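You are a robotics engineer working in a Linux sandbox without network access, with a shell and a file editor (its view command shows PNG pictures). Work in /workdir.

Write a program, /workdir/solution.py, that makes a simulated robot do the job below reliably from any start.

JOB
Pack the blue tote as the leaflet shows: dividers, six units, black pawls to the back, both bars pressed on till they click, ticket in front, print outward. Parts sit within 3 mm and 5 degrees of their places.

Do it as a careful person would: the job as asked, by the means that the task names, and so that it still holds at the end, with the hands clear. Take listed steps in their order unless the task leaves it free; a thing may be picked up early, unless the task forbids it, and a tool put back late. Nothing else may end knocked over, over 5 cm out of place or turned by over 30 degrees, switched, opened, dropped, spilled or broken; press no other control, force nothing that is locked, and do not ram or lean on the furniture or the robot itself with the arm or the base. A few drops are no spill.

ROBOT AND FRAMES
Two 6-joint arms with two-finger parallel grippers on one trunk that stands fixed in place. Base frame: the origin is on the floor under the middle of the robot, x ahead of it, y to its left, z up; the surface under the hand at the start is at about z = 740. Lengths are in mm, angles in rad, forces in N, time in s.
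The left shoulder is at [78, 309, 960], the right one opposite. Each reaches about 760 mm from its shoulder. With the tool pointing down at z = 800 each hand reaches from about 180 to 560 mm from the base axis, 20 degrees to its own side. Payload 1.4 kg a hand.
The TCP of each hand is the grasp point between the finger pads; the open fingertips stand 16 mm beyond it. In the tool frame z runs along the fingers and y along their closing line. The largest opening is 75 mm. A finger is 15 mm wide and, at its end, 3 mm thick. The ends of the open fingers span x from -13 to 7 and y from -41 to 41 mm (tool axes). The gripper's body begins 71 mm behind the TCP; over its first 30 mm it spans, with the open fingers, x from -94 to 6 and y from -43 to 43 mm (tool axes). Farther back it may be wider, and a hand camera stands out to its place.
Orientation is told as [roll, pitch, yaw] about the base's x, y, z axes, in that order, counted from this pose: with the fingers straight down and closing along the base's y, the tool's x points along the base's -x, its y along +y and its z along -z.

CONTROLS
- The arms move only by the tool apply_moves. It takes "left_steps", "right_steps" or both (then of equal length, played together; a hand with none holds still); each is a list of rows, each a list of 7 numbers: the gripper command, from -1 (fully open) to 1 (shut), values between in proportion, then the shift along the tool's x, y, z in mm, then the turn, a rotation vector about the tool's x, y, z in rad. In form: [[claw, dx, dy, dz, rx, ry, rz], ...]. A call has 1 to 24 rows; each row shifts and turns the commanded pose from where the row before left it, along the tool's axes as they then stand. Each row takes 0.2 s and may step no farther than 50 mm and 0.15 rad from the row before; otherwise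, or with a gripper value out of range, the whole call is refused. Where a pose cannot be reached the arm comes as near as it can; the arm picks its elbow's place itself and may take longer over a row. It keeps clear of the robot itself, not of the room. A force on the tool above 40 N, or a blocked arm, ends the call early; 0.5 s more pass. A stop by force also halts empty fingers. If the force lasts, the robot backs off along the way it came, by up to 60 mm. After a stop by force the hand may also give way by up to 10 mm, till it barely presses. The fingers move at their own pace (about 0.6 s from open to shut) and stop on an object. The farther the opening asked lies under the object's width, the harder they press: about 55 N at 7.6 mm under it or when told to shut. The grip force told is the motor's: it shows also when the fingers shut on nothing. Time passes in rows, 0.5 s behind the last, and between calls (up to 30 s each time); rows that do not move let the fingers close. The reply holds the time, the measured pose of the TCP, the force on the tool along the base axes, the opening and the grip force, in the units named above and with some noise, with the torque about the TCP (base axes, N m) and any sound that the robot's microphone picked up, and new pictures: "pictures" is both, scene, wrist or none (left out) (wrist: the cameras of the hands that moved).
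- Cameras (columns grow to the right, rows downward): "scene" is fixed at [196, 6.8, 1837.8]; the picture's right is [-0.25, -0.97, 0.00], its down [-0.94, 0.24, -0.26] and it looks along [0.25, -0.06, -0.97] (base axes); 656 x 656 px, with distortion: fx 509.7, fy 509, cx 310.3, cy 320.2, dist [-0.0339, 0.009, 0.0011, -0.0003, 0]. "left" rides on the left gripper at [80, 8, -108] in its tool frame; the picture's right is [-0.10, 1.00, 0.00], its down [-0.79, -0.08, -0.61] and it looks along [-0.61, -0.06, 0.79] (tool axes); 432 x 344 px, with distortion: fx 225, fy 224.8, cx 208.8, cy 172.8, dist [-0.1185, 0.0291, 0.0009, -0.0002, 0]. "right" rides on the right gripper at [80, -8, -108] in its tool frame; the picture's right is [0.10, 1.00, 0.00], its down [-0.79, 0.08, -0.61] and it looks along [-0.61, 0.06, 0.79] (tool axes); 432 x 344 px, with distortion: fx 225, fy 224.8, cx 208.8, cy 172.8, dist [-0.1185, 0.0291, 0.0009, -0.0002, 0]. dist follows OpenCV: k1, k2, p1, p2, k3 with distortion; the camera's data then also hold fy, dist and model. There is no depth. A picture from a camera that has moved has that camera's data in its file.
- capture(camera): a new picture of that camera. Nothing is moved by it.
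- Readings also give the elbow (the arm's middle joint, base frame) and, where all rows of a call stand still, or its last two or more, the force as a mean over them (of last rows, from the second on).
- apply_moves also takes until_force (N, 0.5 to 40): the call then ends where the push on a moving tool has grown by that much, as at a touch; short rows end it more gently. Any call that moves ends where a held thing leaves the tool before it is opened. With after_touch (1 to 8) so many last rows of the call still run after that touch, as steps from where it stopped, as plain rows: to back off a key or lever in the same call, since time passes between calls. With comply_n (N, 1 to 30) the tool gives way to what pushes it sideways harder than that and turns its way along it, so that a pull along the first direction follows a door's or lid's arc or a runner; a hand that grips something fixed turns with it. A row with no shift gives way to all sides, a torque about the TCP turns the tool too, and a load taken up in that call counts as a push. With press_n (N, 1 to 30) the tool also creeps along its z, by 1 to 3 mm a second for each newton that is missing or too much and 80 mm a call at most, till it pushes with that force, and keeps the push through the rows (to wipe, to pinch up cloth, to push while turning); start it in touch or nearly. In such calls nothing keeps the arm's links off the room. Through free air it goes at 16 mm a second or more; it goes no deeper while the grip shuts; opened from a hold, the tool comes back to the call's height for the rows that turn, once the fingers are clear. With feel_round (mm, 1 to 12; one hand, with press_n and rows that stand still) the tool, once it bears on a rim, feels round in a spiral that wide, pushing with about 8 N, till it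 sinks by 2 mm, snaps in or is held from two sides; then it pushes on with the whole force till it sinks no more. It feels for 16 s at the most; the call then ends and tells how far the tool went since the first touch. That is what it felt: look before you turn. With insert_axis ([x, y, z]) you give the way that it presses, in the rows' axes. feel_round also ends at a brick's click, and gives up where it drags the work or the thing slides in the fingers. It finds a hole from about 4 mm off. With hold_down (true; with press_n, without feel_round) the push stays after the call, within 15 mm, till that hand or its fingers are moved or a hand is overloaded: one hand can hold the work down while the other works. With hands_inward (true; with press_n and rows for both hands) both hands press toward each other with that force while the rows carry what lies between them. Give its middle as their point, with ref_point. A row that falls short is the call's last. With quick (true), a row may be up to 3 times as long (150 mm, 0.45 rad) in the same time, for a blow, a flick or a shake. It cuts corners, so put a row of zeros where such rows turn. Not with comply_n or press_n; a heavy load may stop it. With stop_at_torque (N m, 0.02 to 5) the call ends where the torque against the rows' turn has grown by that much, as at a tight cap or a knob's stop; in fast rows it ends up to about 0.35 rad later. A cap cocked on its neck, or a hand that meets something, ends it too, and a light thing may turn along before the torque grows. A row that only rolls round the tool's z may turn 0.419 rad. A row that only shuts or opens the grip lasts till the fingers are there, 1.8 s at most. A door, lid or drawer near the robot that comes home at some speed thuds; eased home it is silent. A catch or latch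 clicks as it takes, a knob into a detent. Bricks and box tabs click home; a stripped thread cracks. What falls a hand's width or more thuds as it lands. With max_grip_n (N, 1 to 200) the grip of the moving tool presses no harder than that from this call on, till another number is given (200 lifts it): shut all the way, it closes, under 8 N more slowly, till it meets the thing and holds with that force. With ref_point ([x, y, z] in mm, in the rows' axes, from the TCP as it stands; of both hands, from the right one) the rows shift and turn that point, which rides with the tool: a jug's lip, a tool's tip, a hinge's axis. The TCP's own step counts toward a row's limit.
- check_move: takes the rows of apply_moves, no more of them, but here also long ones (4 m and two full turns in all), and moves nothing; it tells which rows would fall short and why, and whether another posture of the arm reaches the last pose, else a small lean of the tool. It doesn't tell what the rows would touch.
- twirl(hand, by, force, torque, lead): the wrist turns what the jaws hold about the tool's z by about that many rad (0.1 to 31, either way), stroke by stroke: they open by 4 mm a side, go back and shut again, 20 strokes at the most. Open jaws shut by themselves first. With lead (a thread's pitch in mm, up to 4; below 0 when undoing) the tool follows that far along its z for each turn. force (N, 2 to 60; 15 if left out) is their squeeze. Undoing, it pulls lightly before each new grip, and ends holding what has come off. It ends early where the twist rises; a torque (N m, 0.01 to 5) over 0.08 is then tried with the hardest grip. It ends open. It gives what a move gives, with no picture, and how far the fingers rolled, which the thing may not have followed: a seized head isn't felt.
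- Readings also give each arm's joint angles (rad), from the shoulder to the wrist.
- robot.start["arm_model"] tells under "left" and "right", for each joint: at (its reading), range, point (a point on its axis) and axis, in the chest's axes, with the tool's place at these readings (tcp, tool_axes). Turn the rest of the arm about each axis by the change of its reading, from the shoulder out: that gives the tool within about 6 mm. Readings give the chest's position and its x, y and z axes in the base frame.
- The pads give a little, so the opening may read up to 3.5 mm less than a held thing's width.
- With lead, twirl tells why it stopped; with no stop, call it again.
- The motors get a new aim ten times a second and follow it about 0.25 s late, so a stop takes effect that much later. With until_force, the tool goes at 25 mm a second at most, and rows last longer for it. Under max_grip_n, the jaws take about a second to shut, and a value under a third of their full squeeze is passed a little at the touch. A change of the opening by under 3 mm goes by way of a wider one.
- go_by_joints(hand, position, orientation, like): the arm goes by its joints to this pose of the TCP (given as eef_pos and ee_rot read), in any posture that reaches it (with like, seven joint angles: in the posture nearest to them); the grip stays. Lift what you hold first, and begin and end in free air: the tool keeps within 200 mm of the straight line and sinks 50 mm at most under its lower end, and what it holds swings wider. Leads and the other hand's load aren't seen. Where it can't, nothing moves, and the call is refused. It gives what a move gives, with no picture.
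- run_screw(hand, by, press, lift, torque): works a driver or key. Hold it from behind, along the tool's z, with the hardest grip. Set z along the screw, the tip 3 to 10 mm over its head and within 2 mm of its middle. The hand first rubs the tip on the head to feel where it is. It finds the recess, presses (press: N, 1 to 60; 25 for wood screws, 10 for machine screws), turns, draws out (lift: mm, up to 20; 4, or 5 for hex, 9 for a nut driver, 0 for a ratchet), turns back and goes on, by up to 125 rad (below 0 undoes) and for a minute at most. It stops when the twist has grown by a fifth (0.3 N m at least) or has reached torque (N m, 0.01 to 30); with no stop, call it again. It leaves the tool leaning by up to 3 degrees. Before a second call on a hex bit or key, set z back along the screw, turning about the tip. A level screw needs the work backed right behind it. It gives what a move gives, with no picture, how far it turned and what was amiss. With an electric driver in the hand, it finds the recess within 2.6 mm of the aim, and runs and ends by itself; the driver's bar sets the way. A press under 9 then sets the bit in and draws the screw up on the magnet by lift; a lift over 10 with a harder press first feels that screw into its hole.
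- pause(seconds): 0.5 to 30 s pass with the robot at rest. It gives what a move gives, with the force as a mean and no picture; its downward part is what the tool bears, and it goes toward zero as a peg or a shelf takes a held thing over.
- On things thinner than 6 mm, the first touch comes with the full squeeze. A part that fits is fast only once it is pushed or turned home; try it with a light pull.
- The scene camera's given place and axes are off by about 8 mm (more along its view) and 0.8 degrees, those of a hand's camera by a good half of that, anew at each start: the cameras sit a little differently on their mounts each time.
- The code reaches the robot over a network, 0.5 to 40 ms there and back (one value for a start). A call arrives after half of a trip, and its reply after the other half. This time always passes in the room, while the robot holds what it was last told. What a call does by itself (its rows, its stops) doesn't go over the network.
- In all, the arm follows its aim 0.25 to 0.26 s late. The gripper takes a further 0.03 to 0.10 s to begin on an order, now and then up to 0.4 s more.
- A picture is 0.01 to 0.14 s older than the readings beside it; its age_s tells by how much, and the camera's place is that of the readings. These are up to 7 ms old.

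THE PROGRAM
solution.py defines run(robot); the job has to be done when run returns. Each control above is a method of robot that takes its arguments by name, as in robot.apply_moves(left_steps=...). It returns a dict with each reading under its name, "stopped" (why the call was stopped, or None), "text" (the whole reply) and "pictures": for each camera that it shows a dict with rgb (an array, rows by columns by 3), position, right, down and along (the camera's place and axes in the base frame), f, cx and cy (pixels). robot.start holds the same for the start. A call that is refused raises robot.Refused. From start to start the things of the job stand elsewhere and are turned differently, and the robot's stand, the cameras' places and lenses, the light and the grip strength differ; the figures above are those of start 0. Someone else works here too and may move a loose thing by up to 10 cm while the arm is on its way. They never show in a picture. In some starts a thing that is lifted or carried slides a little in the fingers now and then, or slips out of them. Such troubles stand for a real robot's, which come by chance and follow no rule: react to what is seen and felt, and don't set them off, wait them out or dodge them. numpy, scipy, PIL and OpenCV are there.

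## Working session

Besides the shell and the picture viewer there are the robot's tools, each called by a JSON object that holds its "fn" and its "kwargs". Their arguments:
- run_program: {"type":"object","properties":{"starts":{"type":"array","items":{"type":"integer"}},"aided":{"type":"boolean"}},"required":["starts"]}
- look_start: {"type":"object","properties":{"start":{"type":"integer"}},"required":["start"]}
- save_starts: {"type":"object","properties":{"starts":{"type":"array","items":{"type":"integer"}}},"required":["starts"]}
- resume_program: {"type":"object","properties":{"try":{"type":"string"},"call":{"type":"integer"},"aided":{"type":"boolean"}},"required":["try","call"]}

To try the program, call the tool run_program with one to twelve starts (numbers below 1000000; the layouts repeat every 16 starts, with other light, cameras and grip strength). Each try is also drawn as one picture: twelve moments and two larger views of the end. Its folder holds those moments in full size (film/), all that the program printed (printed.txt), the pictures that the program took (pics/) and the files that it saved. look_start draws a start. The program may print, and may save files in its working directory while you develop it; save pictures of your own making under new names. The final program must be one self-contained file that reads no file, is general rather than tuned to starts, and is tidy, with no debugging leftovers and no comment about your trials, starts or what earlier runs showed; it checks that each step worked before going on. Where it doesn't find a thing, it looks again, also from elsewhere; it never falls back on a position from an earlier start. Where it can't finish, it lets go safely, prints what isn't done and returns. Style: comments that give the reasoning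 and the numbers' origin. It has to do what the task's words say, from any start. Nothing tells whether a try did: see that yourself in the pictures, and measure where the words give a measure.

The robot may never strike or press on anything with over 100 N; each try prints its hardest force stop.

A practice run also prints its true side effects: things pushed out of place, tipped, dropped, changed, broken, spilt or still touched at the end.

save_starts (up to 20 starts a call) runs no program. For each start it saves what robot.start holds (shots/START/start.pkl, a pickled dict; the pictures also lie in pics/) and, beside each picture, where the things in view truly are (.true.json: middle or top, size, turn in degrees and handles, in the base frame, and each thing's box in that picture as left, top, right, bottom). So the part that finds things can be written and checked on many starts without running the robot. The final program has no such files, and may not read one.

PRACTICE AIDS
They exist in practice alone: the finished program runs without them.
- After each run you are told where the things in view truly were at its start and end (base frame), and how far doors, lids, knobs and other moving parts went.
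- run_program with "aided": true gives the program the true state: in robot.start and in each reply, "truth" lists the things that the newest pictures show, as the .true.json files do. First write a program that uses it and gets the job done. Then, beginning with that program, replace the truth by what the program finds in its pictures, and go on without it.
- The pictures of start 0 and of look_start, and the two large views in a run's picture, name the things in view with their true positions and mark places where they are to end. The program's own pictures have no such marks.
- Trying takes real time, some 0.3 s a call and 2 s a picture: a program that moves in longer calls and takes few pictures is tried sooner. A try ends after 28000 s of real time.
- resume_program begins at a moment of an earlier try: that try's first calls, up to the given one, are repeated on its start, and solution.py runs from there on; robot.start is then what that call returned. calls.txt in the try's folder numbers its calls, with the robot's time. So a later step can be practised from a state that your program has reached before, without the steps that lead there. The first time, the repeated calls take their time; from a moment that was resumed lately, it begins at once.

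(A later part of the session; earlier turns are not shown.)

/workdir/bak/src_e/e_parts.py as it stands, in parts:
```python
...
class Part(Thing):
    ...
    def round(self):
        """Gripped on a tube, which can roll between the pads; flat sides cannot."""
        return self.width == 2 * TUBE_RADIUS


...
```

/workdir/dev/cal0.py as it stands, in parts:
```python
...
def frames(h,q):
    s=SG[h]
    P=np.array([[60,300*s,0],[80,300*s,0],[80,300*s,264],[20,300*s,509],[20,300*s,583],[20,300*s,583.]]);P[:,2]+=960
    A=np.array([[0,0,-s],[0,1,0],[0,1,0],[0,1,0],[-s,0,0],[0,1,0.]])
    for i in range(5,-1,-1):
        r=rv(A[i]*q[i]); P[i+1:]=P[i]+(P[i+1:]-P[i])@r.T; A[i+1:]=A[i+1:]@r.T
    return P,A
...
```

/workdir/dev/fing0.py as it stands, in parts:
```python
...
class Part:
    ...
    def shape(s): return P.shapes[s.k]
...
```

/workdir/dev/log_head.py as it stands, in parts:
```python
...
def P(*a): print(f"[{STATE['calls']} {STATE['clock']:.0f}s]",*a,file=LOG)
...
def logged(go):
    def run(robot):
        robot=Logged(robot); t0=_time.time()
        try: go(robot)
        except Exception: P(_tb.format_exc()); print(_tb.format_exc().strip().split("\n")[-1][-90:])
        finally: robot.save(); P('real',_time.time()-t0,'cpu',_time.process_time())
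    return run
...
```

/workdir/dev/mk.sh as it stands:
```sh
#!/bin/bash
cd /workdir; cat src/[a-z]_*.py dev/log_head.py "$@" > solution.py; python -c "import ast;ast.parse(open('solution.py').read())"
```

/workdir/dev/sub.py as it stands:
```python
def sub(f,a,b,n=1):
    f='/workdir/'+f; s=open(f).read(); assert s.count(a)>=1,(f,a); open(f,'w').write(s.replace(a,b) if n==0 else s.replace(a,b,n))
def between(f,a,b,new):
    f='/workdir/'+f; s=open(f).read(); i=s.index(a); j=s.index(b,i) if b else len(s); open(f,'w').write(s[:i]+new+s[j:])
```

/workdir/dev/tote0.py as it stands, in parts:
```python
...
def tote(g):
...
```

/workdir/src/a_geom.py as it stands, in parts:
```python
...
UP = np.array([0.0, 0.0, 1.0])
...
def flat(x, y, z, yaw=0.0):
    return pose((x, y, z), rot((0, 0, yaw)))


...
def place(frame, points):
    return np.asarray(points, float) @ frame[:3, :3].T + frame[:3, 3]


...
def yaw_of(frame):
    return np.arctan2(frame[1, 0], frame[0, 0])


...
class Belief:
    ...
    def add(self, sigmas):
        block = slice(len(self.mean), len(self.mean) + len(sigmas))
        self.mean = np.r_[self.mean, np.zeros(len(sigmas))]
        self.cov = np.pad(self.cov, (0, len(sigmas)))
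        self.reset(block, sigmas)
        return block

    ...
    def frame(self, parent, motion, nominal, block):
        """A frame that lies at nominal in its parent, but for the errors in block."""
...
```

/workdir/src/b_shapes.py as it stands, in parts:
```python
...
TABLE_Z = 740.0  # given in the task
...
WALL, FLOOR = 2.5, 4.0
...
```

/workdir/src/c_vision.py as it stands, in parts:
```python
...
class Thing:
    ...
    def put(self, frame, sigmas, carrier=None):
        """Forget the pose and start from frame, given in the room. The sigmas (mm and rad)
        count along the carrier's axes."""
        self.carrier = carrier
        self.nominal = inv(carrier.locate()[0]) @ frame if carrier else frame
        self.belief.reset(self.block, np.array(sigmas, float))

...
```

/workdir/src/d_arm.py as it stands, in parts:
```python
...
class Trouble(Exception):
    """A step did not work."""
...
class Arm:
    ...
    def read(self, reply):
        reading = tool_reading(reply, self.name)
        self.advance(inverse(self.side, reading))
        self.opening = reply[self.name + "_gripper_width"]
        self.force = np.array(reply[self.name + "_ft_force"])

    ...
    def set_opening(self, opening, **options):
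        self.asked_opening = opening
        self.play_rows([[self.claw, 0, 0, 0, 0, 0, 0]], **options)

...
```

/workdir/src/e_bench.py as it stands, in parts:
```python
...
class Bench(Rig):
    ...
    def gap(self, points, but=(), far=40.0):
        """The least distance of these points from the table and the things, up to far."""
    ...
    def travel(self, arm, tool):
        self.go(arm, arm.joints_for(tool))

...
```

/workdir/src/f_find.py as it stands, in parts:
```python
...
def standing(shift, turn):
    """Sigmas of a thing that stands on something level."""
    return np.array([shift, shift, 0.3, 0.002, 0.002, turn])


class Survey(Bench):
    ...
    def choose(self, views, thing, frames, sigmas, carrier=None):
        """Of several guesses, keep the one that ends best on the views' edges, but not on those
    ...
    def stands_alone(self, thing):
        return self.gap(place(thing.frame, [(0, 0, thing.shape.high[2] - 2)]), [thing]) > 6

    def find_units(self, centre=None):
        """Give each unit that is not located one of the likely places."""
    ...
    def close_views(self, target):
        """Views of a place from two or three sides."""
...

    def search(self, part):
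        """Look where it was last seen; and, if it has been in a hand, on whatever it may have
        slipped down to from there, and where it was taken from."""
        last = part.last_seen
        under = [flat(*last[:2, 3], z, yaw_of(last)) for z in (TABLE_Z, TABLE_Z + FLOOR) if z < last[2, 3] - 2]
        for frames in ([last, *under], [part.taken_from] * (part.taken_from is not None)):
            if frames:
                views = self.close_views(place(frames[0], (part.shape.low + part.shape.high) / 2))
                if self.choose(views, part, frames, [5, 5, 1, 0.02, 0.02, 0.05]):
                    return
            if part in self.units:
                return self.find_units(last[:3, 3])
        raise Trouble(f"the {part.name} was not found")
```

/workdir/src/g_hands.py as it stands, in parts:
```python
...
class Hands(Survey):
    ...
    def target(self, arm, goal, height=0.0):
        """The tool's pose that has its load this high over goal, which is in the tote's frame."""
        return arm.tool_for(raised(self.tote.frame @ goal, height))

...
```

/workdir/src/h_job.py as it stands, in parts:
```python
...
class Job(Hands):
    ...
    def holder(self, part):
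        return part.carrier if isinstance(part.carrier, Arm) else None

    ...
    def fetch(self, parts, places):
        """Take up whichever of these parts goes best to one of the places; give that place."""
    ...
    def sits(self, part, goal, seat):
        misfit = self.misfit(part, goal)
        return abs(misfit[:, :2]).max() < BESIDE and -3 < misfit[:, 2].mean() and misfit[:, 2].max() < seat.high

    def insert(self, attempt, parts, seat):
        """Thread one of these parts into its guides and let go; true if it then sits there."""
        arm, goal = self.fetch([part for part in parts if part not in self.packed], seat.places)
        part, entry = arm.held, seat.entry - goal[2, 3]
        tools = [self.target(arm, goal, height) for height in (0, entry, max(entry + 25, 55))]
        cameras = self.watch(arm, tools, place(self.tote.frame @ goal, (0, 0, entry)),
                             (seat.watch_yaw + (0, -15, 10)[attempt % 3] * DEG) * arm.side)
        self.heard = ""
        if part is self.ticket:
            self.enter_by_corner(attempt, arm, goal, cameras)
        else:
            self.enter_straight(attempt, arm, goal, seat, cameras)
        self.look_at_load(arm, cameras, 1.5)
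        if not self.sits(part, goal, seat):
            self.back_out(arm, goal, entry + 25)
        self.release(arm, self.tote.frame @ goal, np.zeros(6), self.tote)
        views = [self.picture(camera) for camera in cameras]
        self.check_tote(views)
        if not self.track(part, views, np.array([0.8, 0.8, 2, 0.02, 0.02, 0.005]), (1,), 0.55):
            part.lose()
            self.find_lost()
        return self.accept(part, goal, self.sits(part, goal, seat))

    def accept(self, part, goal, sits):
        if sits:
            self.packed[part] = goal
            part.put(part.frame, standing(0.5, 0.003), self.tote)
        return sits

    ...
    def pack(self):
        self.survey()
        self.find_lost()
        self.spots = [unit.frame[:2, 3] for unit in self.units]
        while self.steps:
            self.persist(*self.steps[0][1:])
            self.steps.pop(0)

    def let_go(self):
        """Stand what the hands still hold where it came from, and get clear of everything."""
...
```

```bash
cd /workdir/dev && cat > ed.py <<'E'
from sub import *
f='src/f_find.py'
sub(f,'''        return self.gap(place(thing.frame, [(0, 0, thing.shape.high[2] - 2)]), [thing]) > 6
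''','''        """Tested a little off its middle, where dividers cross."""
        return self.gap(place(thing.frame, [thing.shape.high * (0.2, 0, 1) - 2 * UP]), [thing]) > 6
''')
between(f,'    def search(self',None,'''    def search(self, part):
        """Look where it was last seen and on what lies under that; then on the whole bench for
        a unit, and for a strip on the rack, into which it may have slipped back."""
        last = part.last_seen
        under = [flat(*last[:2, 3], z, yaw_of(last)) for z in (TABLE_Z, TABLE_Z + FLOOR) if z < last[2, 3] - 2]
        if self.look_for(part, [last, *under]):
            return
        if part in self.units:
            return self.find_units(last[:3, 3])
        if part.taken_from is None or not self.look_for(part, [part.taken_from]):
            raise Trouble(f"the {part.name} was not found")

    def look_for(self, part, frames):
        views = self.close_views(place(frames[0], (part.shape.low + part.shape.high) / 2))
        return self.choose(views, part, frames, [5, 5, 1, 0.02, 0.02, 0.05])
''')
f='src/h_job.py'
sub(f,'''        arm, goal = self.fetch([part for part in parts if part not in self.packed], seat.places)
''','''        parts = [part for part in parts if part not in self.packed]
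        for part, goal in itertools.product(parts, seat.places):
            if not self.holder(part) and self.accept(part, goal, self.sits(part, goal, seat)):
                return True  # it has slipped from the fingers into its place
        arm, goal = self.fetch(parts, seat.places)
''')
E
python ed.py && cat > x5.py <<'E'
# fault injection: wrong belief about the tote, and parts let go in mid air
def go(robot):
    j=Job(robot); rng=np.random.default_rng(int(_os.getcwd().split('start')[-1])); N={'arrive':0,'pick':0}
    mode=int(_os.getcwd().split('start')[-1])%2
    arrive=j.arrive
    def bad_arrive(arm,goal,height,cameras):
        N['arrive']+=1
        if mode==0 and N['arrive'] in (2,6,11,14):
            a=rng.uniform(0,2*np.pi); d=rng.uniform(40,80)
            P('INJECT tote',d,a); j.tote.put(j.tote.frame@flat(d*np.cos(a),d*np.sin(a),0,rng.uniform(-.15,.15)),standing(.7,.003))
        return arrive(arm,goal,height+(25 if mode==0 and N['arrive'] in (2,6,11,14) else 0),cameras)
    j.arrive=bad_arrive
    pick=j.pick; done=set()
    def bad_pick(arm,part,index):
        pick(arm,part,index)
        if mode==1 and part.name=='unit' and len(done)<4 and part not in done:
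            done.add(part); P('INJECT drop')
            if len(done)>2: j.travel(arm,j.target(arm,j.leg_ends[0],80))
            arm.set_opening(40)
    j.pick=bad_pick
    try: j.pack(); P('DONE')
    except Trouble as e: P('GAVE UP',e); print('GAVE UP',e,[s[0] for s in j.steps][:1])
    j.let_go()
run=logged(go)
E
cd /workdir && dev/mk.sh dev/x5.py && echo ok
```

```text
ok
```

{"fn": "run_program", "kwargs": {"starts": [52,53,54,55], "aided": true}}

```text
start 52: the program ran to its end; ended at 994 s after 577 calls; force stops 0; side effects: none; picture: runs/031_start52/film.png
truly, at the start (base frame, mm): long divider middle [490.0, -253.0, 777.0], turned 0.0 degrees; short divider middle [525.0, -177.0, 777.0], turned 0.0 degrees; short divider middle [500.0, -225.0, 777.0], turned -3.0 degrees; finished ratchet unit middle [380.0, 238.0, 767.0], turned 5.0 degrees; finished ratchet unit middle [402.0, 348.0, 767.0], turned 0.0 degrees; finished ratchet unit middle [501.0, 224.0, 767.0], turned -168.0 degrees; finished ratchet unit middle [516.0, 328.0, 767.0], turned 6.0 degrees; finished ratchet unit middle [653.0, 242.0, 767.0], turned -5.0 degrees; finished ratchet unit middle [683.0, 361.0, 767.0], turned -175.0 degrees; lot ticket middle [378.0, -198.0, 789.0], turned -90.0 degrees; yellow stacking bar middle [490.0, -291.0, 753.0], turned -90.0 degrees; yellow stacking bar middle [490.0, -331.0, 753.0], turned -90.0 degrees; blue tote middle [502.0, 15.0, 772.0], turned -90.0 degrees; leaflet middle [742.0, -25.0, 873.0], turned -90.0 degrees
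truly, at the end (base frame, mm): long divider middle [502.0, 16.0, 769.0], turned 90.0 degrees; short divider middle [502.0, 61.0, 769.0], turned 0.0 degrees; short divider middle [502.0, -28.0, 769.0], turned 0.0 degrees; finished ratchet unit middle [553.0, 106.0, 771.0], turned -179.0 degrees; finished ratchet unit middle [450.0, -74.0, 771.0], turned -179.0 degrees; finished ratchet unit middle [450.0, 16.0, 771.0], turned -180.0 degrees; finished ratchet unit middle [450.0, 104.0, 771.0], turned -180.0 degrees; finished ratchet unit middle [553.0, 15.0, 771.0], turned 180.0 degrees; lot ticket middle [394.0, 16.0, 791.0], turned -90.0 degrees; yellow stacking bar middle [502.0, -73.0, 805.0], turned -90.0 degrees; yellow stacking bar middle [502.0, 105.0, 805.0], turned -90.0 degrees; blue tote middle [502.0, 16.0, 772.0], turned -90.0 degrees; jack board middle [354.0, -717.0, 755.0], turned -90.0 degrees; jack board middle [420.0, -717.0, 755.0], turned -90.0 degrees; jack board middle [354.0, -777.0, 755.0], turned -90.0 degrees; jack board middle [420.0, -777.0, 755.0], turned -90.0 degrees

start 53: the program ran to its end; ended at 1094 s after 634 calls; force stops 0; side effects: none; picture: runs/031_start53/film.png
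truly, at the start (base frame, mm): long divider middle [440.0, -203.0, 777.0], turned 0.0 degrees; short divider middle [475.0, -127.0, 777.0], turned 0.0 degrees; short divider middle [475.0, -165.0, 777.0], turned 0.0 degrees; finished ratchet unit middle [338.0, 292.0, 767.0], turned 2.0 degrees; finished ratchet unit middle [342.0, 397.0, 767.0], turned -7.0 degrees; finished ratchet unit middle [461.0, 279.0, 767.0], turned -160.0 degrees; finished ratchet unit middle [459.0, 390.0, 767.0], turned 1.0 degrees; finished ratchet unit middle [587.0, 287.0, 767.0], turned 0.0 degrees; finished ratchet unit middle [686.0, 387.0, 767.0], turned 171.0 degrees; lot ticket middle [328.0, -148.0, 789.0], turned -90.0 degrees; yellow stacking bar middle [440.0, -241.0, 753.0], turned -90.0 degrees; yellow stacking bar middle [440.0, -281.0, 753.0], turned -90.0 degrees; blue tote middle [452.0, 65.0, 772.0], turned -90.0 degrees; leaflet middle [692.0, 25.0, 873.0], turned -90.0 degrees
truly, at the end (base frame, mm): long divider middle [451.0, 65.0, 769.0], turned 90.0 degrees; short divider middle [451.0, 109.0, 769.0], turned 0.0 degrees; short divider middle [451.0, 21.0, 769.0], turned 0.0 degrees; finished ratchet unit middle [503.0, 155.0, 771.0], turned -180.0 degrees; finished ratchet unit middle [398.0, -24.0, 771.0], turned 180.0 degrees; finished ratchet unit middle [503.0, 65.0, 771.0], turned 180.0 degrees; finished ratchet unit middle [398.0, 65.0, 771.0], turned 180.0 degrees; finished ratchet unit middle [397.0, 153.0, 771.0], turned 180.0 degrees; lot ticket middle [343.0, 64.0, 791.0], turned -90.0 degrees; yellow stacking bar middle [451.0, 154.0, 805.0], turned -90.0 degrees; yellow stacking bar middle [451.0, -24.0, 805.0], turned -90.0 degrees; jack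 board middle [304.0, -667.0, 755.0], turned -90.0 degrees; jack board middle [370.0, -667.0, 755.0], turned -90.0 degrees; jack board middle [304.0, -727.0, 755.0], turned -90.0 degrees; blue tote middle [451.0, 65.0, 772.0], turned -90.0 degrees; jack board middle [370.0, -727.0, 755.0], turned -90.0 degrees

start 54: the program ran to its end; ended at 1042 s after 576 calls; force stops 0; side effects: none; picture: runs/031_start54/film.png
truly, at the start (base frame, mm): long divider middle [490.0, -303.0, 777.0], turned 0.0 degrees; short divider middle [525.0, -227.0, 777.0], turned 0.0 degrees; short divider middle [506.0, -253.0, 777.0], turned -1.0 degrees; finished ratchet unit middle [402.0, 175.0, 767.0], turned -1.0 degrees; finished ratchet unit middle [382.0, 287.0, 767.0], turned 12.0 degrees; finished ratchet unit middle [516.0, 180.0, 767.0], turned -178.0 degrees; finished ratchet unit middle [518.0, 298.0, 767.0], turned 5.0 degrees; finished ratchet unit middle [650.0, 194.0, 767.0], turned 5.0 degrees; finished ratchet unit middle [676.0, 306.0, 767.0], turned 165.0 degrees; lot ticket middle [378.0, -248.0, 789.0], turned -90.0 degrees; yellow stacking bar middle [490.0, -341.0, 753.0], turned -90.0 degrees; yellow stacking bar middle [490.0, -381.0, 753.0], turned -90.0 degrees; folded blue t-shirt middle [369.0, 553.0, 769.0], turned -89.0 degrees; folded blue t-shirt middle [376.0, 556.0, 749.0], turned -91.0 degrees; jack board middle [354.0, -767.0, 755.0], turned -90.0 degrees; jack board middle [420.0, -767.0, 755.0], turned -90.0 degrees
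truly, at the end (base frame, mm): long divider middle [502.0, -35.0, 769.0], turned 90.0 degrees; short divider middle [503.0, -79.0, 769.0], turned 0.0 degrees; short divider middle [503.0, 10.0, 769.0], turned 0.0 degrees; finished ratchet unit middle [555.0, -35.0, 771.0], turned -179.0 degrees; finished ratchet unit middle [372.0, 274.0, 767.0], turned -87.0 degrees; finished ratchet unit middle [556.0, -124.0, 771.0], turned 180.0 degrees; finished ratchet unit middle [518.0, 298.0, 767.0], turned 5.0 degrees; finished ratchet unit middle [654.0, 180.0, 767.0], turned -12.0 degrees; finished ratchet unit middle [451.0, -125.0, 771.0], turned 180.0 degrees; lot ticket middle [378.0, -248.0, 789.0], turned -90.0 degrees; yellow stacking bar middle [490.0, -341.0, 753.0], turned -90.0 degrees; yellow stacking bar middle [490.0, -381.0, 753.0], turned -90.0 degrees; folded blue t-shirt middle [369.0, 553.0, 769.0], turned -89.0 degrees; folded blue t-shirt middle [376.0, 556.0, 749.0], turned -91.0 degrees; jack board middle [354.0, -767.0, 755.0], turned -90.0 degrees; jack board middle [420.0, -767.0, 755.0], turned -90.0 degrees
GAVE UP the unit does not go in ['unit']

start 55: the program ran to its end; ended at 575 s after 317 calls; force stops 0; side effects: none; picture: runs/031_start55/film.png
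truly, at the start (base frame, mm): long divider middle [540.0, -253.0, 777.0], turned 0.0 degrees; short divider middle [555.0, -186.0, 777.0], turned 1.0 degrees; short divider middle [569.0, -228.0, 777.0], turned 2.0 degrees; finished ratchet unit middle [447.0, 226.0, 767.0], turned 6.0 degrees; finished ratchet unit middle [442.0, 342.0, 767.0], turned -7.0 degrees; finished ratchet unit middle [568.0, 230.0, 767.0], turned -178.0 degrees; finished ratchet unit middle [575.0, 363.0, 767.0], turned 0.0 degrees; finished ratchet unit middle [714.0, 241.0, 767.0], turned 1.0 degrees; finished ratchet unit middle [710.0, 358.0, 767.0], turned 169.0 degrees; lot ticket middle [428.0, -198.0, 789.0], turned -90.0 degrees; yellow stacking bar middle [540.0, -291.0, 753.0], turned -90.0 degrees; yellow stacking bar middle [540.0, -331.0, 753.0], turned -90.0 degrees; folded blue t-shirt middle [418.0, 603.0, 769.0], turned -89.0 degrees; folded blue t-shirt middle [425.0, 606.0, 749.0], turned -91.0 degrees; jack board middle [404.0, -717.0, 755.0], turned -90.0 degrees; jack board middle [470.0, -717.0, 755.0], turned -90.0 degrees
truly, at the end (base frame, mm): long divider middle [552.0, 16.0, 769.0], turned 90.0 degrees; short divider middle [552.0, -28.0, 769.0], turned 0.0 degrees; short divider middle [552.0, 61.0, 769.0], turned 0.0 degrees; finished ratchet unit middle [448.0, 206.0, 767.0], turned 22.0 degrees; finished ratchet unit middle [427.0, 274.0, 767.0], turned -28.0 degrees; finished ratchet unit middle [604.0, -74.0, 771.0], turned -180.0 degrees; finished ratchet unit middle [575.0, 363.0, 767.0], turned 0.0 degrees; finished ratchet unit middle [714.0, 241.0, 767.0], turned 1.0 degrees; finished ratchet unit middle [710.0, 358.0, 767.0], turned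 169.0 degrees; lot ticket middle [428.0, -198.0, 789.0], turned -90.0 degrees; yellow stacking bar middle [540.0, -291.0, 753.0], turned -90.0 degrees; yellow stacking bar middle [540.0, -331.0, 753.0], turned -90.0 degrees; folded blue t-shirt middle [418.0, 603.0, 769.0], turned -89.0 degrees; folded blue t-shirt middle [425.0, 606.0, 749.0], turned -91.0 degrees; jack board middle [404.0, -717.0, 755.0], turned -90.0 degrees; jack board middle [404.0, -777.0, 755.0], turned -90.0 degrees
GAVE UP a unit was not found ['unit']
```

```bash
cd /workdir && for s in 54 55; do grep "INJECT\|TROUBLE\|SEARCH\|FOUND\|TRUTH\|GAVE\|robot:\|PICK\|choose" runs/031_start$s/log.txt | cut -c1-160 | sed -n '7,60p'; echo; done
```

```text
[98 197s] INJECT tote 60.74319883531815 1.3977042770418546
[105 212s] TROUBLE the tote is not where it was
[136 266s] TRUTH short divider [501.0, 10.0, 769.0] 0.0 0 [744.0, 794.0] tote ([502.0, -35.0], -90.0) | est [-0.  44.8  5.3] r[ 0.  -0.2  0. ]
[136 266s] PICK right short divider [ 523.7 -226.7] 0 tip [-20.    0.   30.2] lean 20
[176 320s] TRUTH short divider [503.0, -79.0, 769.0] 0.0 0 [744.0, 794.0] tote ([502.0, -35.0], -90.0) | est [ -0.  -44.1   5.9] r[-0.2 -0.1  0. ]
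[176 320s] PICK left unit [515.8 180.1] 3 tip [ 3.3 -2.8 44.1] lean 45
[204 369s] TRUTH unit [556.0, -124.0, 771.0] 180.0 0 [744.0, 798.0] tote ([502.0, -35.0], -90.0) | est [ 57.3 -89.3   4.1] r[-0.  -0.   0.3]
[204 369s] PICK left unit [676.1 305.8] -13 tip [ 3.8  0.  37.2] lean 40
[215 387s] INJECT tote 43.44481552727094 3.6281607001790666
[225 409s] TROUBLE the unit does not go in
[233 422s] TROUBLE the unit does not go in
[254 457s] SEARCH unit [649.8 289.2 752.9] r[  0.8  -0.8 -13.6]
[265 481s] choose unit True [649.2 293.3 751.4] r[  1.   -0.9 -12.3]
[265 481s] FOUND [649.2 293.3 751.4] r[  1.   -0.9 -12.3]
[265 481s] TRUTH unit [649.0, 295.0, 767.0] 167.0 0 [740.0, 794.0] tote ([502.0, -35.0], -90.0) | est [176.1 345.8 -12.1] r[ -1.4   0.1 -12.1]
[265 481s] TRUTH unit [649.0, 295.0, 767.0] 167.0 0 [740.0, 794.0] tote ([502.0, -35.0], -90.0) | est [176.1 345.8 -12.1] r[ -1.4   0.1 -12.1]
[265 481s] PICK left unit [649.2 293.3] -12 tip [ 3.1 -0.5 36.7] lean 35
[275 498s] TROUBLE the unit is not between the fingers
[277 500s] SEARCH unit [640.9 298.9 749.9] r[  0.7  -1.1 -12.7]
[287 518s] choose unit False 
[289 525s] FOUND [679.6 285.5 740. ] r[-0.  0. 31.]
[289 525s] TRUTH unit [680.0, 285.0, 767.0] -150.0 0 [740.0, 794.0] tote [] | est [210.5 335.2 -22.9] r[-1.7  1.9 30.6]
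[289 525s] PICK left unit [679.6 285.5] 31 tip [ 3.3 -1.9 37.2] lean 40
[304 553s] TROUBLE the tote is not where it was
[324 595s] TRUTH unit [451.0, -125.0, 771.0] 180.0 0 [744.0, 798.0] tote ([502.0, -35.0], -90.0) | est [-47.4 -90.3   4.1] r[-0.  -0.  -0.2]
[324 595s] PICK left unit [394.6 173.7] 178 tip [ 0.4 -1.1 33.6] lean 5
[335 615s] INJECT tote 45.142871992572616 4.195198834353302
[339 625s] TROUBLE the tote is not where it was
[358 662s] TRUTH unit [397.0, 179.0, 767.0] 135.0 0 [740.0, 794.0] tote ([502.0, -35.0], -90.0) | est [-102.8  210.4   -0.2] r[  0.1  -0.1 -45. ]
[358 662s] PICK left unit [394.7 173.8] -45 tip [ 2.7 -1.6 36.7] lean 35
[384 707s] TRUTH unit [554.0, -35.0, 771.0] -179.0 0 [744.0, 798.0] tote ([502.0, -35.0], -90.0) | est [56.8 -0.4  3.9] r[ 0.  -0.   0.9]
[384 707s] PICK left unit [374.8 284.3] -169 tip [ 1.2  0.2 33.6] lean 5
[395 726s] INJECT tote 58.98268846823049 5.853441659284702
[417 762s] SEARCH unit [365.1 275.4 749.3] r[ 1.8 -1.7 92.8]
[428 786s] choose unit True [362.1 279.1 743.9] r[ 1.  -0.1 92.2]
[428 786s] FOUND [362.1 279.1 743.9] r[ 1.  -0.1 92.2]
[428 786s] TRUTH unit [366.0, 275.0, 767.0] -87.0 0 [740.0, 794.0] tote ([502.0, -35.0], -90.0) | est [-128.8  323.3   -6.1] r[-1.   2.2 89.9]
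[428 786s] TRUTH unit [366.0, 275.0, 767.0] -87.0 0 [740.0, 794.0] tote ([502.0, -35.0], -90.0) | est [-128.8  323.3   -6.1] r[-1.   2.2 89.9]
[428 786s] PICK left unit [362.1 279.1] 92 tip [ 2.2 -1.3 36.2] lean 30
[449 825s] TROUBLE the unit does not go in
[457 838s] TROUBLE the unit does not go in
[483 878s] TRUTH unit [368.0, 274.0, 767.0] -88.0 0 [740.0, 794.0] tote ([502.0, -35.0], -90.0) | est [-127.4  323.1   -5.8] r[-1.   2.1 90.1]
[483 878s] PICK left unit [363.2 276.5] 92 tip [ 1.6 -0.9 35.7] lean 25
[502 912s] TROUBLE the unit does not go in
[511 928s] TROUBLE the unit does not go in
[541 974s] TRUTH unit [372.0, 274.0, 767.0] -88.0 0 [740.0, 794.0] tote ([502.0, -35.0], -90.0) | est [-126.4  322.    -5.7] r[-0.9  2.1 90.6]
[541 974s] PICK left unit [366.4 276.5] 92 tip [ 1.6 -0.9 35.7] lean 25
[561 1009s] TROUBLE the unit does not go in
[561 1009s] GAVE UP the unit does not go in

[112 218s] TROUBLE the short divider does not go in
[141 254s] TRUTH short divider [552.0, 61.0, 769.0] 0.0 0 [744.0, 794.0] tote ([552.0, 16.0], -90.0) | est [-0.  44.6  5.7] r[-0.  -0.4  0.1]
[141 254s] PICK right short divider [ 553.9 -187.3] 1 tip [-20.    0.   30.7] lean 25
[190 323s] TRUTH short divider [552.0, -28.0, 769.0] 0.0 0 [744.0, 794.0] tote ([552.0, 16.0], -90.0) | est [ -0.  -44.1   6. ] r[-0.2 -0.2  0.1]
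[190 323s] PICK left unit [575.4 227.9] 3 tip [ 4.2 -2.4 38. ] lean 50
[201 342s] INJECT drop
[202 343s] TROUBLE the unit is not between the fingers
[203 344s] SEARCH unit [573.2 228.2 815.5] r[-0.   0.4  1.2]
[213 364s] choose unit True [573.  228.1 741.5] r[-0.4 -0.5  2.4]
[213 364s] FOUND [573.  228.1 741.5] r[-0.4 -0.5  2.4]
[213 364s] TRUTH unit [568.0, 231.0, 767.0] -178.0 0 [740.0, 794.0] tote ([552.0, 16.0], -90.0) | est [ 19.5 213.3   1.4] r[-0.5 -0.7  3. ]
[213 364s] PICK left unit [573.  228.1] 2 tip [ 3.8 -2.2 44.1] lean 45
[233 405s] TROUBLE the unit does not go in
[251 429s] TRUTH unit [604.0, -74.0, 771.0] -180.0 0 [744.0, 798.0] tote ([552.0, 16.0], -90.0) | est [ 57.3 -90.4   4.1] r[-0.  -0.   0.4]
[251 429s] PICK left unit [442.1 344.1] 171 tip [ 0.5 -3.1 36.7] lean 35
[263 449s] INJECT drop
[264 450s] TROUBLE the unit is not between the fingers
[265 451s] SEARCH unit [439.  342.9 817.5] r[  0.5   0.1 172. ]
[276 474s] choose unit False 
[316 570s] TRUTHS [([448.0, 206.0, 767.0], 22.0, 0), ([427.0, 274.0, 767.0], -28.0, 127), ([604.0, -74.0, 771.0], -180.0, 0), ([575.0, 363.0, 767.0], 0.0, 0), (
[316 570s] GAVE UP a unit was not found
```

```bash
cd /workdir && for c in 215 395; do n=$(grep -n "^\[$c .*INJECT" runs/031_start54/log.txt | cut -d: -f1); sed -n "$n,$((n+22))p" runs/031_start54/log.txt | cut -c1-150; echo; done; sed -n '/^def observe/,$p' src/c_vision.py | head -120
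```

```text
[215 387s] INJECT tote 43.44481552727094 3.6281607001790666
[218 394s] see#100 False tote:0.03 doubt 2.5 [-0. -0. -0.] r[-0.  0.  0.]
[218 394s] see#101 True tote:0.58 doubt 6.0 [8.7 6.2 6.2] r[ 1.3 -1.1  0. ]
[218 394s] see#102 True unit:0.74 doubt 8.0 [-0.1  0.1  1.5] r[ 0.2 -0.1 -0.3]
[218 394s]   load True [-57.  -90.9 103.6] r[-0.7  1.5 -0.2] inhand [-0.9  0.1 -1.2  0.  -0.1  0.3]
[219 397s]   move left by [8.5 3.3 0. ] err [ 0.1 -0.3  0.1] r[0.1 0.1 0. ] F [-0.3  1.3 -0.6] 
[220 399s]   move left by [ -0.1   0.3 -20. ] err [-0.3  0.4  0.2] r[-0.   0.  -0.1] F [ 1.4 -3.   0.2] 
[221 400s]   move left by [ 0.3 -0.4 -0. ] err [-0.2  0.3  0.5] r[-0.   0.1  0. ] F [ 0.8 -1.1  0.7] 
[222 403s]   move left by [  0.2  -0.3 -20. ] err [-1.5  2.2 -3.5] r[ 0.4  0.3 -0. ] F [ 0.4  0.4 -0.7] 
[223 404s]   move left by [ 1.5 -2.2 -0.1] err [-0.2  0.1  0.2] r[ 0.   0.  -0.1] F [-0.1 -0.2  0.5] 
[224 406s]   move left by [  0.2  -0.1 -20. ] err [ 3.3  0.3 19.1] r[ 0.1 -1.6  0.1] F [-0.8 -0.4  5.5] 
[224 406s]   lowered False 20 [ 5.5  1.6 56.8  5.5  1.6 55.8  5.6  1.6 55.7] F [-0.8 -0.4  5.5]
[225 409s]   move left by [ 0.   0.  24.3] err [ 0.3 -1.6  2. ] r[-0.2 -0.3 -0.1] F [ 1.6 -3.7  0. ] 
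[225 409s] TROUBLE the unit does not go in
[228 411s] see#103 True tote:0.61 doubt 2.0 [2.3 0.1 0.2] r[-0.5  0.2  0.3]
[228 411s] see#104 True unit:0.76 doubt 7.9 [ 0.3 -0.1 -0.1] r[-0.   0.2  0. ]
[228 411s]   load True [-50.9 -88.7  83.4] r[ 0.3 -0.1 -0.5] inhand [-1.1  0.  -1.  -0.   0.1  0.3]
[229 413s]   move left by [3.2 1.  0. ] err [ 0.4 -0.5  0.1] r[ 0.  -0.1 -0. ] F [ 1.  -2.2 -0.4] 
[230 416s]   move left by [ -0.4   0.5 -20. ] err [-0.4  0.8 -0.4] r[ 0.1  0.  -0.1] F [ 0.9 -1.2  0.5] 
[231 417s]   move left by [ 0.4 -0.8 -0. ] err [-0.4  0.8 -0.2] r[ 0.2  0.  -0.1] F [-1.2  1.5 -1.2] 
[232 419s]   move left by [  0.4  -0.8 -20. ] err [ 1.8 -0.2 15.8] r[ 0.  -0.8  0.1] F [-0.8 -2.2  5.2] 
[232 419s]   lowered False 20 [ 3.2  0.6 55.1  3.1  0.5 54.6  3.2  0.5 54.5] F [-0.8 -2.2  5.2]
[233 422s]   move left by [ 0.   0.  25.5] err [ 0.1 -0.5 -0.4] r[-0.  -0.1  0. ] F [-0.5  2.2 -1.3] 

[395 726s] INJECT tote 58.98268846823049 5.853441659284702
[399 733s] see#159 False tote:0.20 doubt 1.1 [-0.  0.  0.] r[-0. -0. -0.]
[399 733s] see#160 False tote:0.31 doubt 2.9 [-0.  0.  0.] r[-0. -0. -0.]
[399 733s] see#161 True tote:0.68 doubt 13.6 [-37.8   8.   -8.7] r[ 0.5 -0.3 -0.3]
[399 733s] see#162 True unit:0.87 doubt 5.6 [-0.1 -0.   1.2] r[0.2 0.1 0.3]
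[399 733s]   load True [-85.4 311.3 115.8] r[ 0.2  0.6 90.7] inhand [-0.1 -0.1 -1.2 -0.   0.3 -0.2]
[400 737s]   move left by [-38.1   8.8  -0.2] err [-0.8  0.5 -0.8] r[ 0.1  0.1 -0.1] F [-0.4 -0.3 -0.3] 
[401 739s]   move left by [  0.8  -0.5 -20. ] err [-0.1  0.1 -0. ] r[0.  0.  0.3] F [-0.1  0.7 -1.2] 
[402 741s]   move left by [  0.1  -0.1 -20. ] err [-0.   0.1 -0.2] r[ 0.1 -0.2 -0.3] F [-0.3  0.5  0. ] 
[403 743s]   move left by [  0.   -0.1 -20. ] err [-0.8  0.  -0.4] r[ 0.  -0.1 -0.1] F [-0.5  1.4 -0.5] 
[404 745s]   move left by [  0.8  -0.  -20. ] err [-0.1  0.   0.1] r[ 0.   0.  -0.2] F [ 0.7 -0.3 -0.5] 
[405 747s]   move left by [  0.1  -0.  -14.7] err [-1.1  0.4 -1. ] r[-0.  -0.   0.1] F [ 0.2 -0.7 -0.7] 
[405 747s]   lowered True 20 [-1.   0.6 19.  -1.   0.6 19.  -1.   0.7 19. ] F [ 0.2 -0.7 -0.7]
[406 749s]   move left by [  3.8  -1.  -14.2] err [-3.8  1.   3.1] r[ 0.2  0.9 -0. ] F [-0.1  0.8  3.4] 
[407 749s] see#163 True tote:0.68 doubt 3.2 [-9.4 13.6  5.6] r[ 1.7  0.5 -0.5]
[407 749s] see#164 True unit:0.85 doubt 1.8 [ 0.  -0.1 -0.2] r[ 0.   0.  -0.1]
[407 749s]   load True [-117.3  306.2   -8.1] r[-1.7  1.1 90.4] inhand [-0.2 -0.1 -1.  -0.   0.3 -0.2]
[412 756s]   aim True in 5: 16.2 -> [-0.6 -0.1  0.  -0.5 -0.2 -0.  -0.5 -0.1  0.   0.  -0.4  0.1]
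[413 758s]   land 3.5 err [-1.4  0.5 -3.2 -1.6  0.6 -2.9 -1.6  0.5 -3.7] F [-0.5 -0.7 -1.2] 
[415 761s]   move left by [ 0.  0. 55.] err [-2.2  0.8  0.4] r[0.  0.2 0.1] F [ 0.  -0.1  0. ] 
[417 762s] see#165 False unit:0.39 tote:0.48 doubt 2.8 [ 0. -0.  0.] r[-0.  0. -0.]
[417 762s] SEARCH unit [365.1 275.4 749.3] r[ 1.8 -1.7 92.8]
[421 770s] see#166 False tote:0.32 doubt 0.0

def observe(belief, views, things, hiding, accept):
    """Update the belief from some views, and give the best fit, with the share of edges found
    of each thing that is in view. Nothing changes unless all of those reach the share accept.

    hiding(view) lists the (shape, frame) pairs of all else that may cover an edge.
    """
    rng = np.random.default_rng(0)
    values, vectors = np.linalg.eigh(belief.cov)
    root = vectors * np.sqrt(np.maximum(values, 0))
    fits = [Fit(belief, views, things, hiding, root, rng)]
    while len(fits) < 4 and fits[-1].shares and fits[-1].rating < SURE and fits[0].doubt > 2:
        fits.append(Fit(belief, views, things, hiding, root, rng))
    best = max(fits, key=lambda fit: fit.rating)
    if best.shares and min(best.shares.values()) >= accept:
        belief.mean = belief.mean + root @ best.draw
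        belief.cov = root @ np.linalg.solve(best.normal, root.T)
    return best


def sweep(view, shape, height, centre, radius, yaws, bodies):
    """Coarse search for an upright shape whose frame lies at this height: its likeness (up
    to 1) and frame at the best few places within radius of centre, the best first.

    The picture is flattened onto the plane of the shape's middle and correlated with
    a rendering of the shape at centre, among the other bodies.
    """
    origin, cell = view.locate()[0][:3, 3], 2.0
    middle = np.r_[centre[:2], height + (shape.low[2] + shape.high[2]) / 2]
    size = np.linalg.norm(np.maximum(-shape.low, shape.high)[:2]) + 12
    half, extra = int(size / cell), int(radius / cell)
    steps = cell * np.arange(-half - extra, half + extra + 1)
    points = middle + np.stack(np.meshgrid(steps, steps, [0.0], indexing="ij"), -1)[:, :, 0]
    pixels = view.project(points)
    ground = np.sqrt(np.maximum(view.sample(pixels), 0))  # the root tames highlights
    rays = points[extra:-extra, extra:-extra].reshape(-1, 3) - origin
    likeness = []
    for yaw in yaws:
        _, material, top, owner = trace_all([(shape, flat(*centre[:2], height, yaw))] + bodies, origin, rays)
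        colours = np.sqrt(RGB[material] * np.where(top | (owner < 0), 1.0, 0.6)[:, None])
        template = cv2.GaussianBlur(colours.reshape(2 * half + 1, -1, 3).astype(np.float32), (0, 0), 0.8)
        mask = cv2.dilate((owner == 0).reshape(2 * half + 1, -1).astype(np.uint8), np.ones((11, 11)))
        likeness.append(cv2.matchTemplate(ground, template, cv2.TM_CCOEFF_NORMED, mask=mask))
    likeness = np.nan_to_num(np.array(likeness), posinf=0) * view.inside(pixels[half:-half, half:-half])
    best = likeness.max(0)
    apart = int(min(shape.high[:2] - shape.low[:2]) / cell) | 1
    peaks = np.argwhere((best == cv2.dilate(best, np.ones((apart, apart)))) & (best > 0))
    peaks = sorted(peaks, key=lambda peak: -best[tuple(peak)])[:12]
    return [(best[i, j], flat(*(centre[:2] + cell * (np.array([i, j]) - extra)), height,
                              yaws[likeness[:, i, j].argmax()])) for i, j in peaks]
```

```bash
cd /workdir && python - <<'E'
import re,glob,collections
h=collections.Counter(); big=[]
for f in sorted(glob.glob('runs/029*/log.txt')+glob.glob('runs/031_start5[235]/log.txt')):
    L=open(f).read().split('\n'); seen=False
    for i,l in enumerate(L):
        if 'PICK' in l: seen=True
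        m=re.search(r'see#\d+ (True|False) tote:([\d.]+) doubt ([\d.]+) \[\s*(\S+)\s+(\S+)\s+([^\]\s]+)',l)
        if m and seen:
            s=float(m[2]); h[round(s*20)/20]+=1
            d=max(abs(float(m[k])) for k in (4,5,6))
            if s<0.6 or d>4.5: big.append(f[5:16]+' '+l[:100])
print(sorted(h.items())); print('\n'.join(big[:50]),len(big))
E
```

```text
[(0.0, 1), (0.05, 2), (0.1, 3), (0.15, 4), (0.2, 1), (0.25, 2), (0.3, 4), (0.35, 1), (0.4, 1), (0.45, 4), (0.5, 6), (0.55, 10), (0.6, 26), (0.65, 42), (0.7, 81), (0.75, 198), (0.8, 292), (0.85, 191), (0.9, 123), (0.95, 72), (1.0, 25)]
029_start40 [175 318s] see#80 False tote:0.50 doubt 0.9 [-0.  0.  0.] r[-0. -0.  0.]
029_start40 [175 318s] see#81 True tote:0.57 doubt 1.2 [-1.1 -1.  -0.6] r[-0.1  0.2 -0.1]
029_start40 [178 321s] see#84 False tote:0.55 doubt 0.9 [ 0. -0.  0.] r[-0.  0. -0.]
029_start40 [178 321s] see#85 True tote:0.56 doubt 2.8 [-0.1 -0.8 -0. ] r[-0.1  0.  -0.1]
029_start40 [235 405s] see#104 False tote:0.18 doubt 0.8 [ 0. -0. -0.] r[0. 0. 0.]
029_start40 [238 408s] see#108 False tote:0.41 doubt 0.9 [0. 0. 0.] r[-0.  0. -0.]
029_start40 [238 408s] see#109 False tote:0.50 doubt 2.9 [-0.  0.  0.] r[ 0.  0. -0.]
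029_start40 [238 408s] see#110 True tote:0.75 doubt 3.2 [-6.2 -5.5  0.5] r[-0.  -0.2 -0.3]
029_start40 [412 683s] see#170 False tote:0.55 doubt 2.9 [-0. -0.  0.] r[ 0.  0. -0.]
029_start40 [412 683s] see#171 True tote:0.57 doubt 11.4 [-1.1 -0.5 -0.1] r[ 0.1 -0.2  0.1]
029_start40 [521 863s] see#201 True tote:0.58 doubt 1.1 [-0.2 -0.9  0.6] r[ 0.2 -0.1 -0. ]
029_start40 [526 873s] see#205 False tote:0.55 doubt 0.6 [ 0. -0.  0.] r[ 0. -0.  0.]
029_start40 [640 1064s] see#261 True tote:0.56 doubt 1.0 [-0.2 -0.8  0.2] r[-0.  -0.  -0.1]
029_start40 [643 1067s] see#265 False tote:0.46 doubt 0.7 [ 0. -0.  0.] r[-0.  0. -0.]
029_start41 [121 242s] see#59 False tote:0.52 doubt 3.2 [ 0. -0.  0.] r[ 0. -0.  0.]
029_start41 [260 478s] see#108 True tote:0.58 doubt 2.5 [-0.6  0.1 -0.2] r[0. 0. 0.]
029_start41 [663 1170s] see#244 False tote:0.50 doubt 2.1 [ 0. -0. -0.] r[-0.  0. -0.]
029_start43 [238 420s] see#100 True tote:0.56 doubt 0.9 [-0.2  0.8 -1.1] r[0.  0.2 0.1]
029_start43 [491 846s] see#194 True tote:0.58 doubt 0.7 [-0.1 -0.  -0.1] r[ 0.  -0.  -0.1]
029_start46 [229 410s] see#100 False tote:0.45 doubt 3.7 [ 0. -0. -0.] r[ 0.  0. -0.]
029_start47 [86 181s] see#44 False tote:0.02 doubt 1.1 [ 0. -0. -0.] r[-0. -0.  0.]
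029_start47 [86 181s] see#45 False tote:0.10 doubt 1.3 [-0. -0.  0.] r[ 0. -0.  0.]
029_start47 [86 181s] see#46 False tote:0.26 doubt 4.4 [ 0. -0. -0.] r[-0. -0.  0.]
029_start47 [86 181s] see#47 False tote:0.30 doubt 4.8 [-0. -0.  0.] r[ 0. -0.  0.]
029_start47 [86 181s] see#48 True tote:0.83 doubt 21.9 [-21.8 -16.5   3. ] r[ 0.6 -1.6  1. ]
029_start50 [249 446s] see#111 False tote:0.48 doubt 1.6 [-0. -0.  0.] r[-0.  0.  0.]
029_start50 [309 550s] see#126 False tote:0.50 doubt 4.3 [0. 0. 0.] r[-0.  0. -0.]
029_start50 [309 550s] see#127 True tote:0.57 doubt 13.8 [-1.9 -2.1 -0.7] r[ 0.1 -0.4  0.3]
029_start50 [339 607s] see#134 True tote:0.57 doubt 2.2 [-0.6  0.  -0.2] r[ 0. -0.  0.]
031_start52 [114 222s] see#57 False tote:0.04 doubt 1.3 [-0. -0.  0.] r[-0. -0. -0.]
031_start52 [114 222s] see#58 False tote:0.11 doubt 1.9 [-0.  0. -0.] r[-0.  0. -0.]
031_start52 [114 222s] see#59 False tote:0.06 doubt 3.2 [-0. -0.  0.] r[-0. -0. -0.]
031_start52 [114 222s] see#60 False tote:0.12 doubt 4.5 [-0.  0. -0.] r[-0.  0. -0.]
031_start52 [114 222s] see#61 True tote:0.87 doubt 14.9 [46.9 41.1  1.6] r[-0.6  0.1 -0.6]
031_start52 [249 436s] see#111 False tote:0.25 doubt 2.3 [ 0. -0. -0.] r[ 0. -0.  0.]
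031_start52 [249 436s] see#112 False tote:0.28 doubt 5.5 [ 0. -0. -0.] r[ 0. -0.  0.]
031_start52 [249 436s] see#113 False tote:0.29 doubt 25.3 [ 0. -0. -0.] r[ 0. -0.  0.]
031_start52 [381 654s] see#148 False tote:0.14 doubt 1.2 [ 0. -0. -0.] r[ 0. -0.  0.]
031_start52 [381 654s] see#149 False tote:0.32 doubt 3.0 [ 0. -0. -0.] r[ 0. -0.  0.]
031_start52 [381 654s] see#150 True tote:0.69 doubt 14.2 [ 26.4 -17.2   1.3] r[0.6 0.6 2.5]
031_start52 [508 872s] see#204 False tote:0.14 doubt 1.5 [-0. -0. -0.] r[ 0. -0. -0.]
031_start52 [508 872s] see#205 False tote:0.16 doubt 2.2 [ 0.  0. -0.] r[-0. -0. -0.]
031_start52 [508 872s] see#206 False tote:0.36 doubt 3.8 [-0. -0. -0.] r[ 0. -0. -0.]
031_start52 [508 872s] see#207 False tote:0.17 doubt 5.9 [ 0.  0. -0.] r[-0. -0. -0.]
031_start52 [508 872s] see#208 False tote:0.46 doubt 17.9 [-0. -0. -0.] r[ 0. -0. -0.]
031_start52 [508 872s] see#209 False tote:0.44 doubt 27.8 [ 0.  0. -0.] r[-0. -0. -0.]
031_start55 [87 180s] see#45 True tote:0.59 doubt 1.1 [ 0.1 -0.1 -0.4] r[-0.  0.  0.] 47
```

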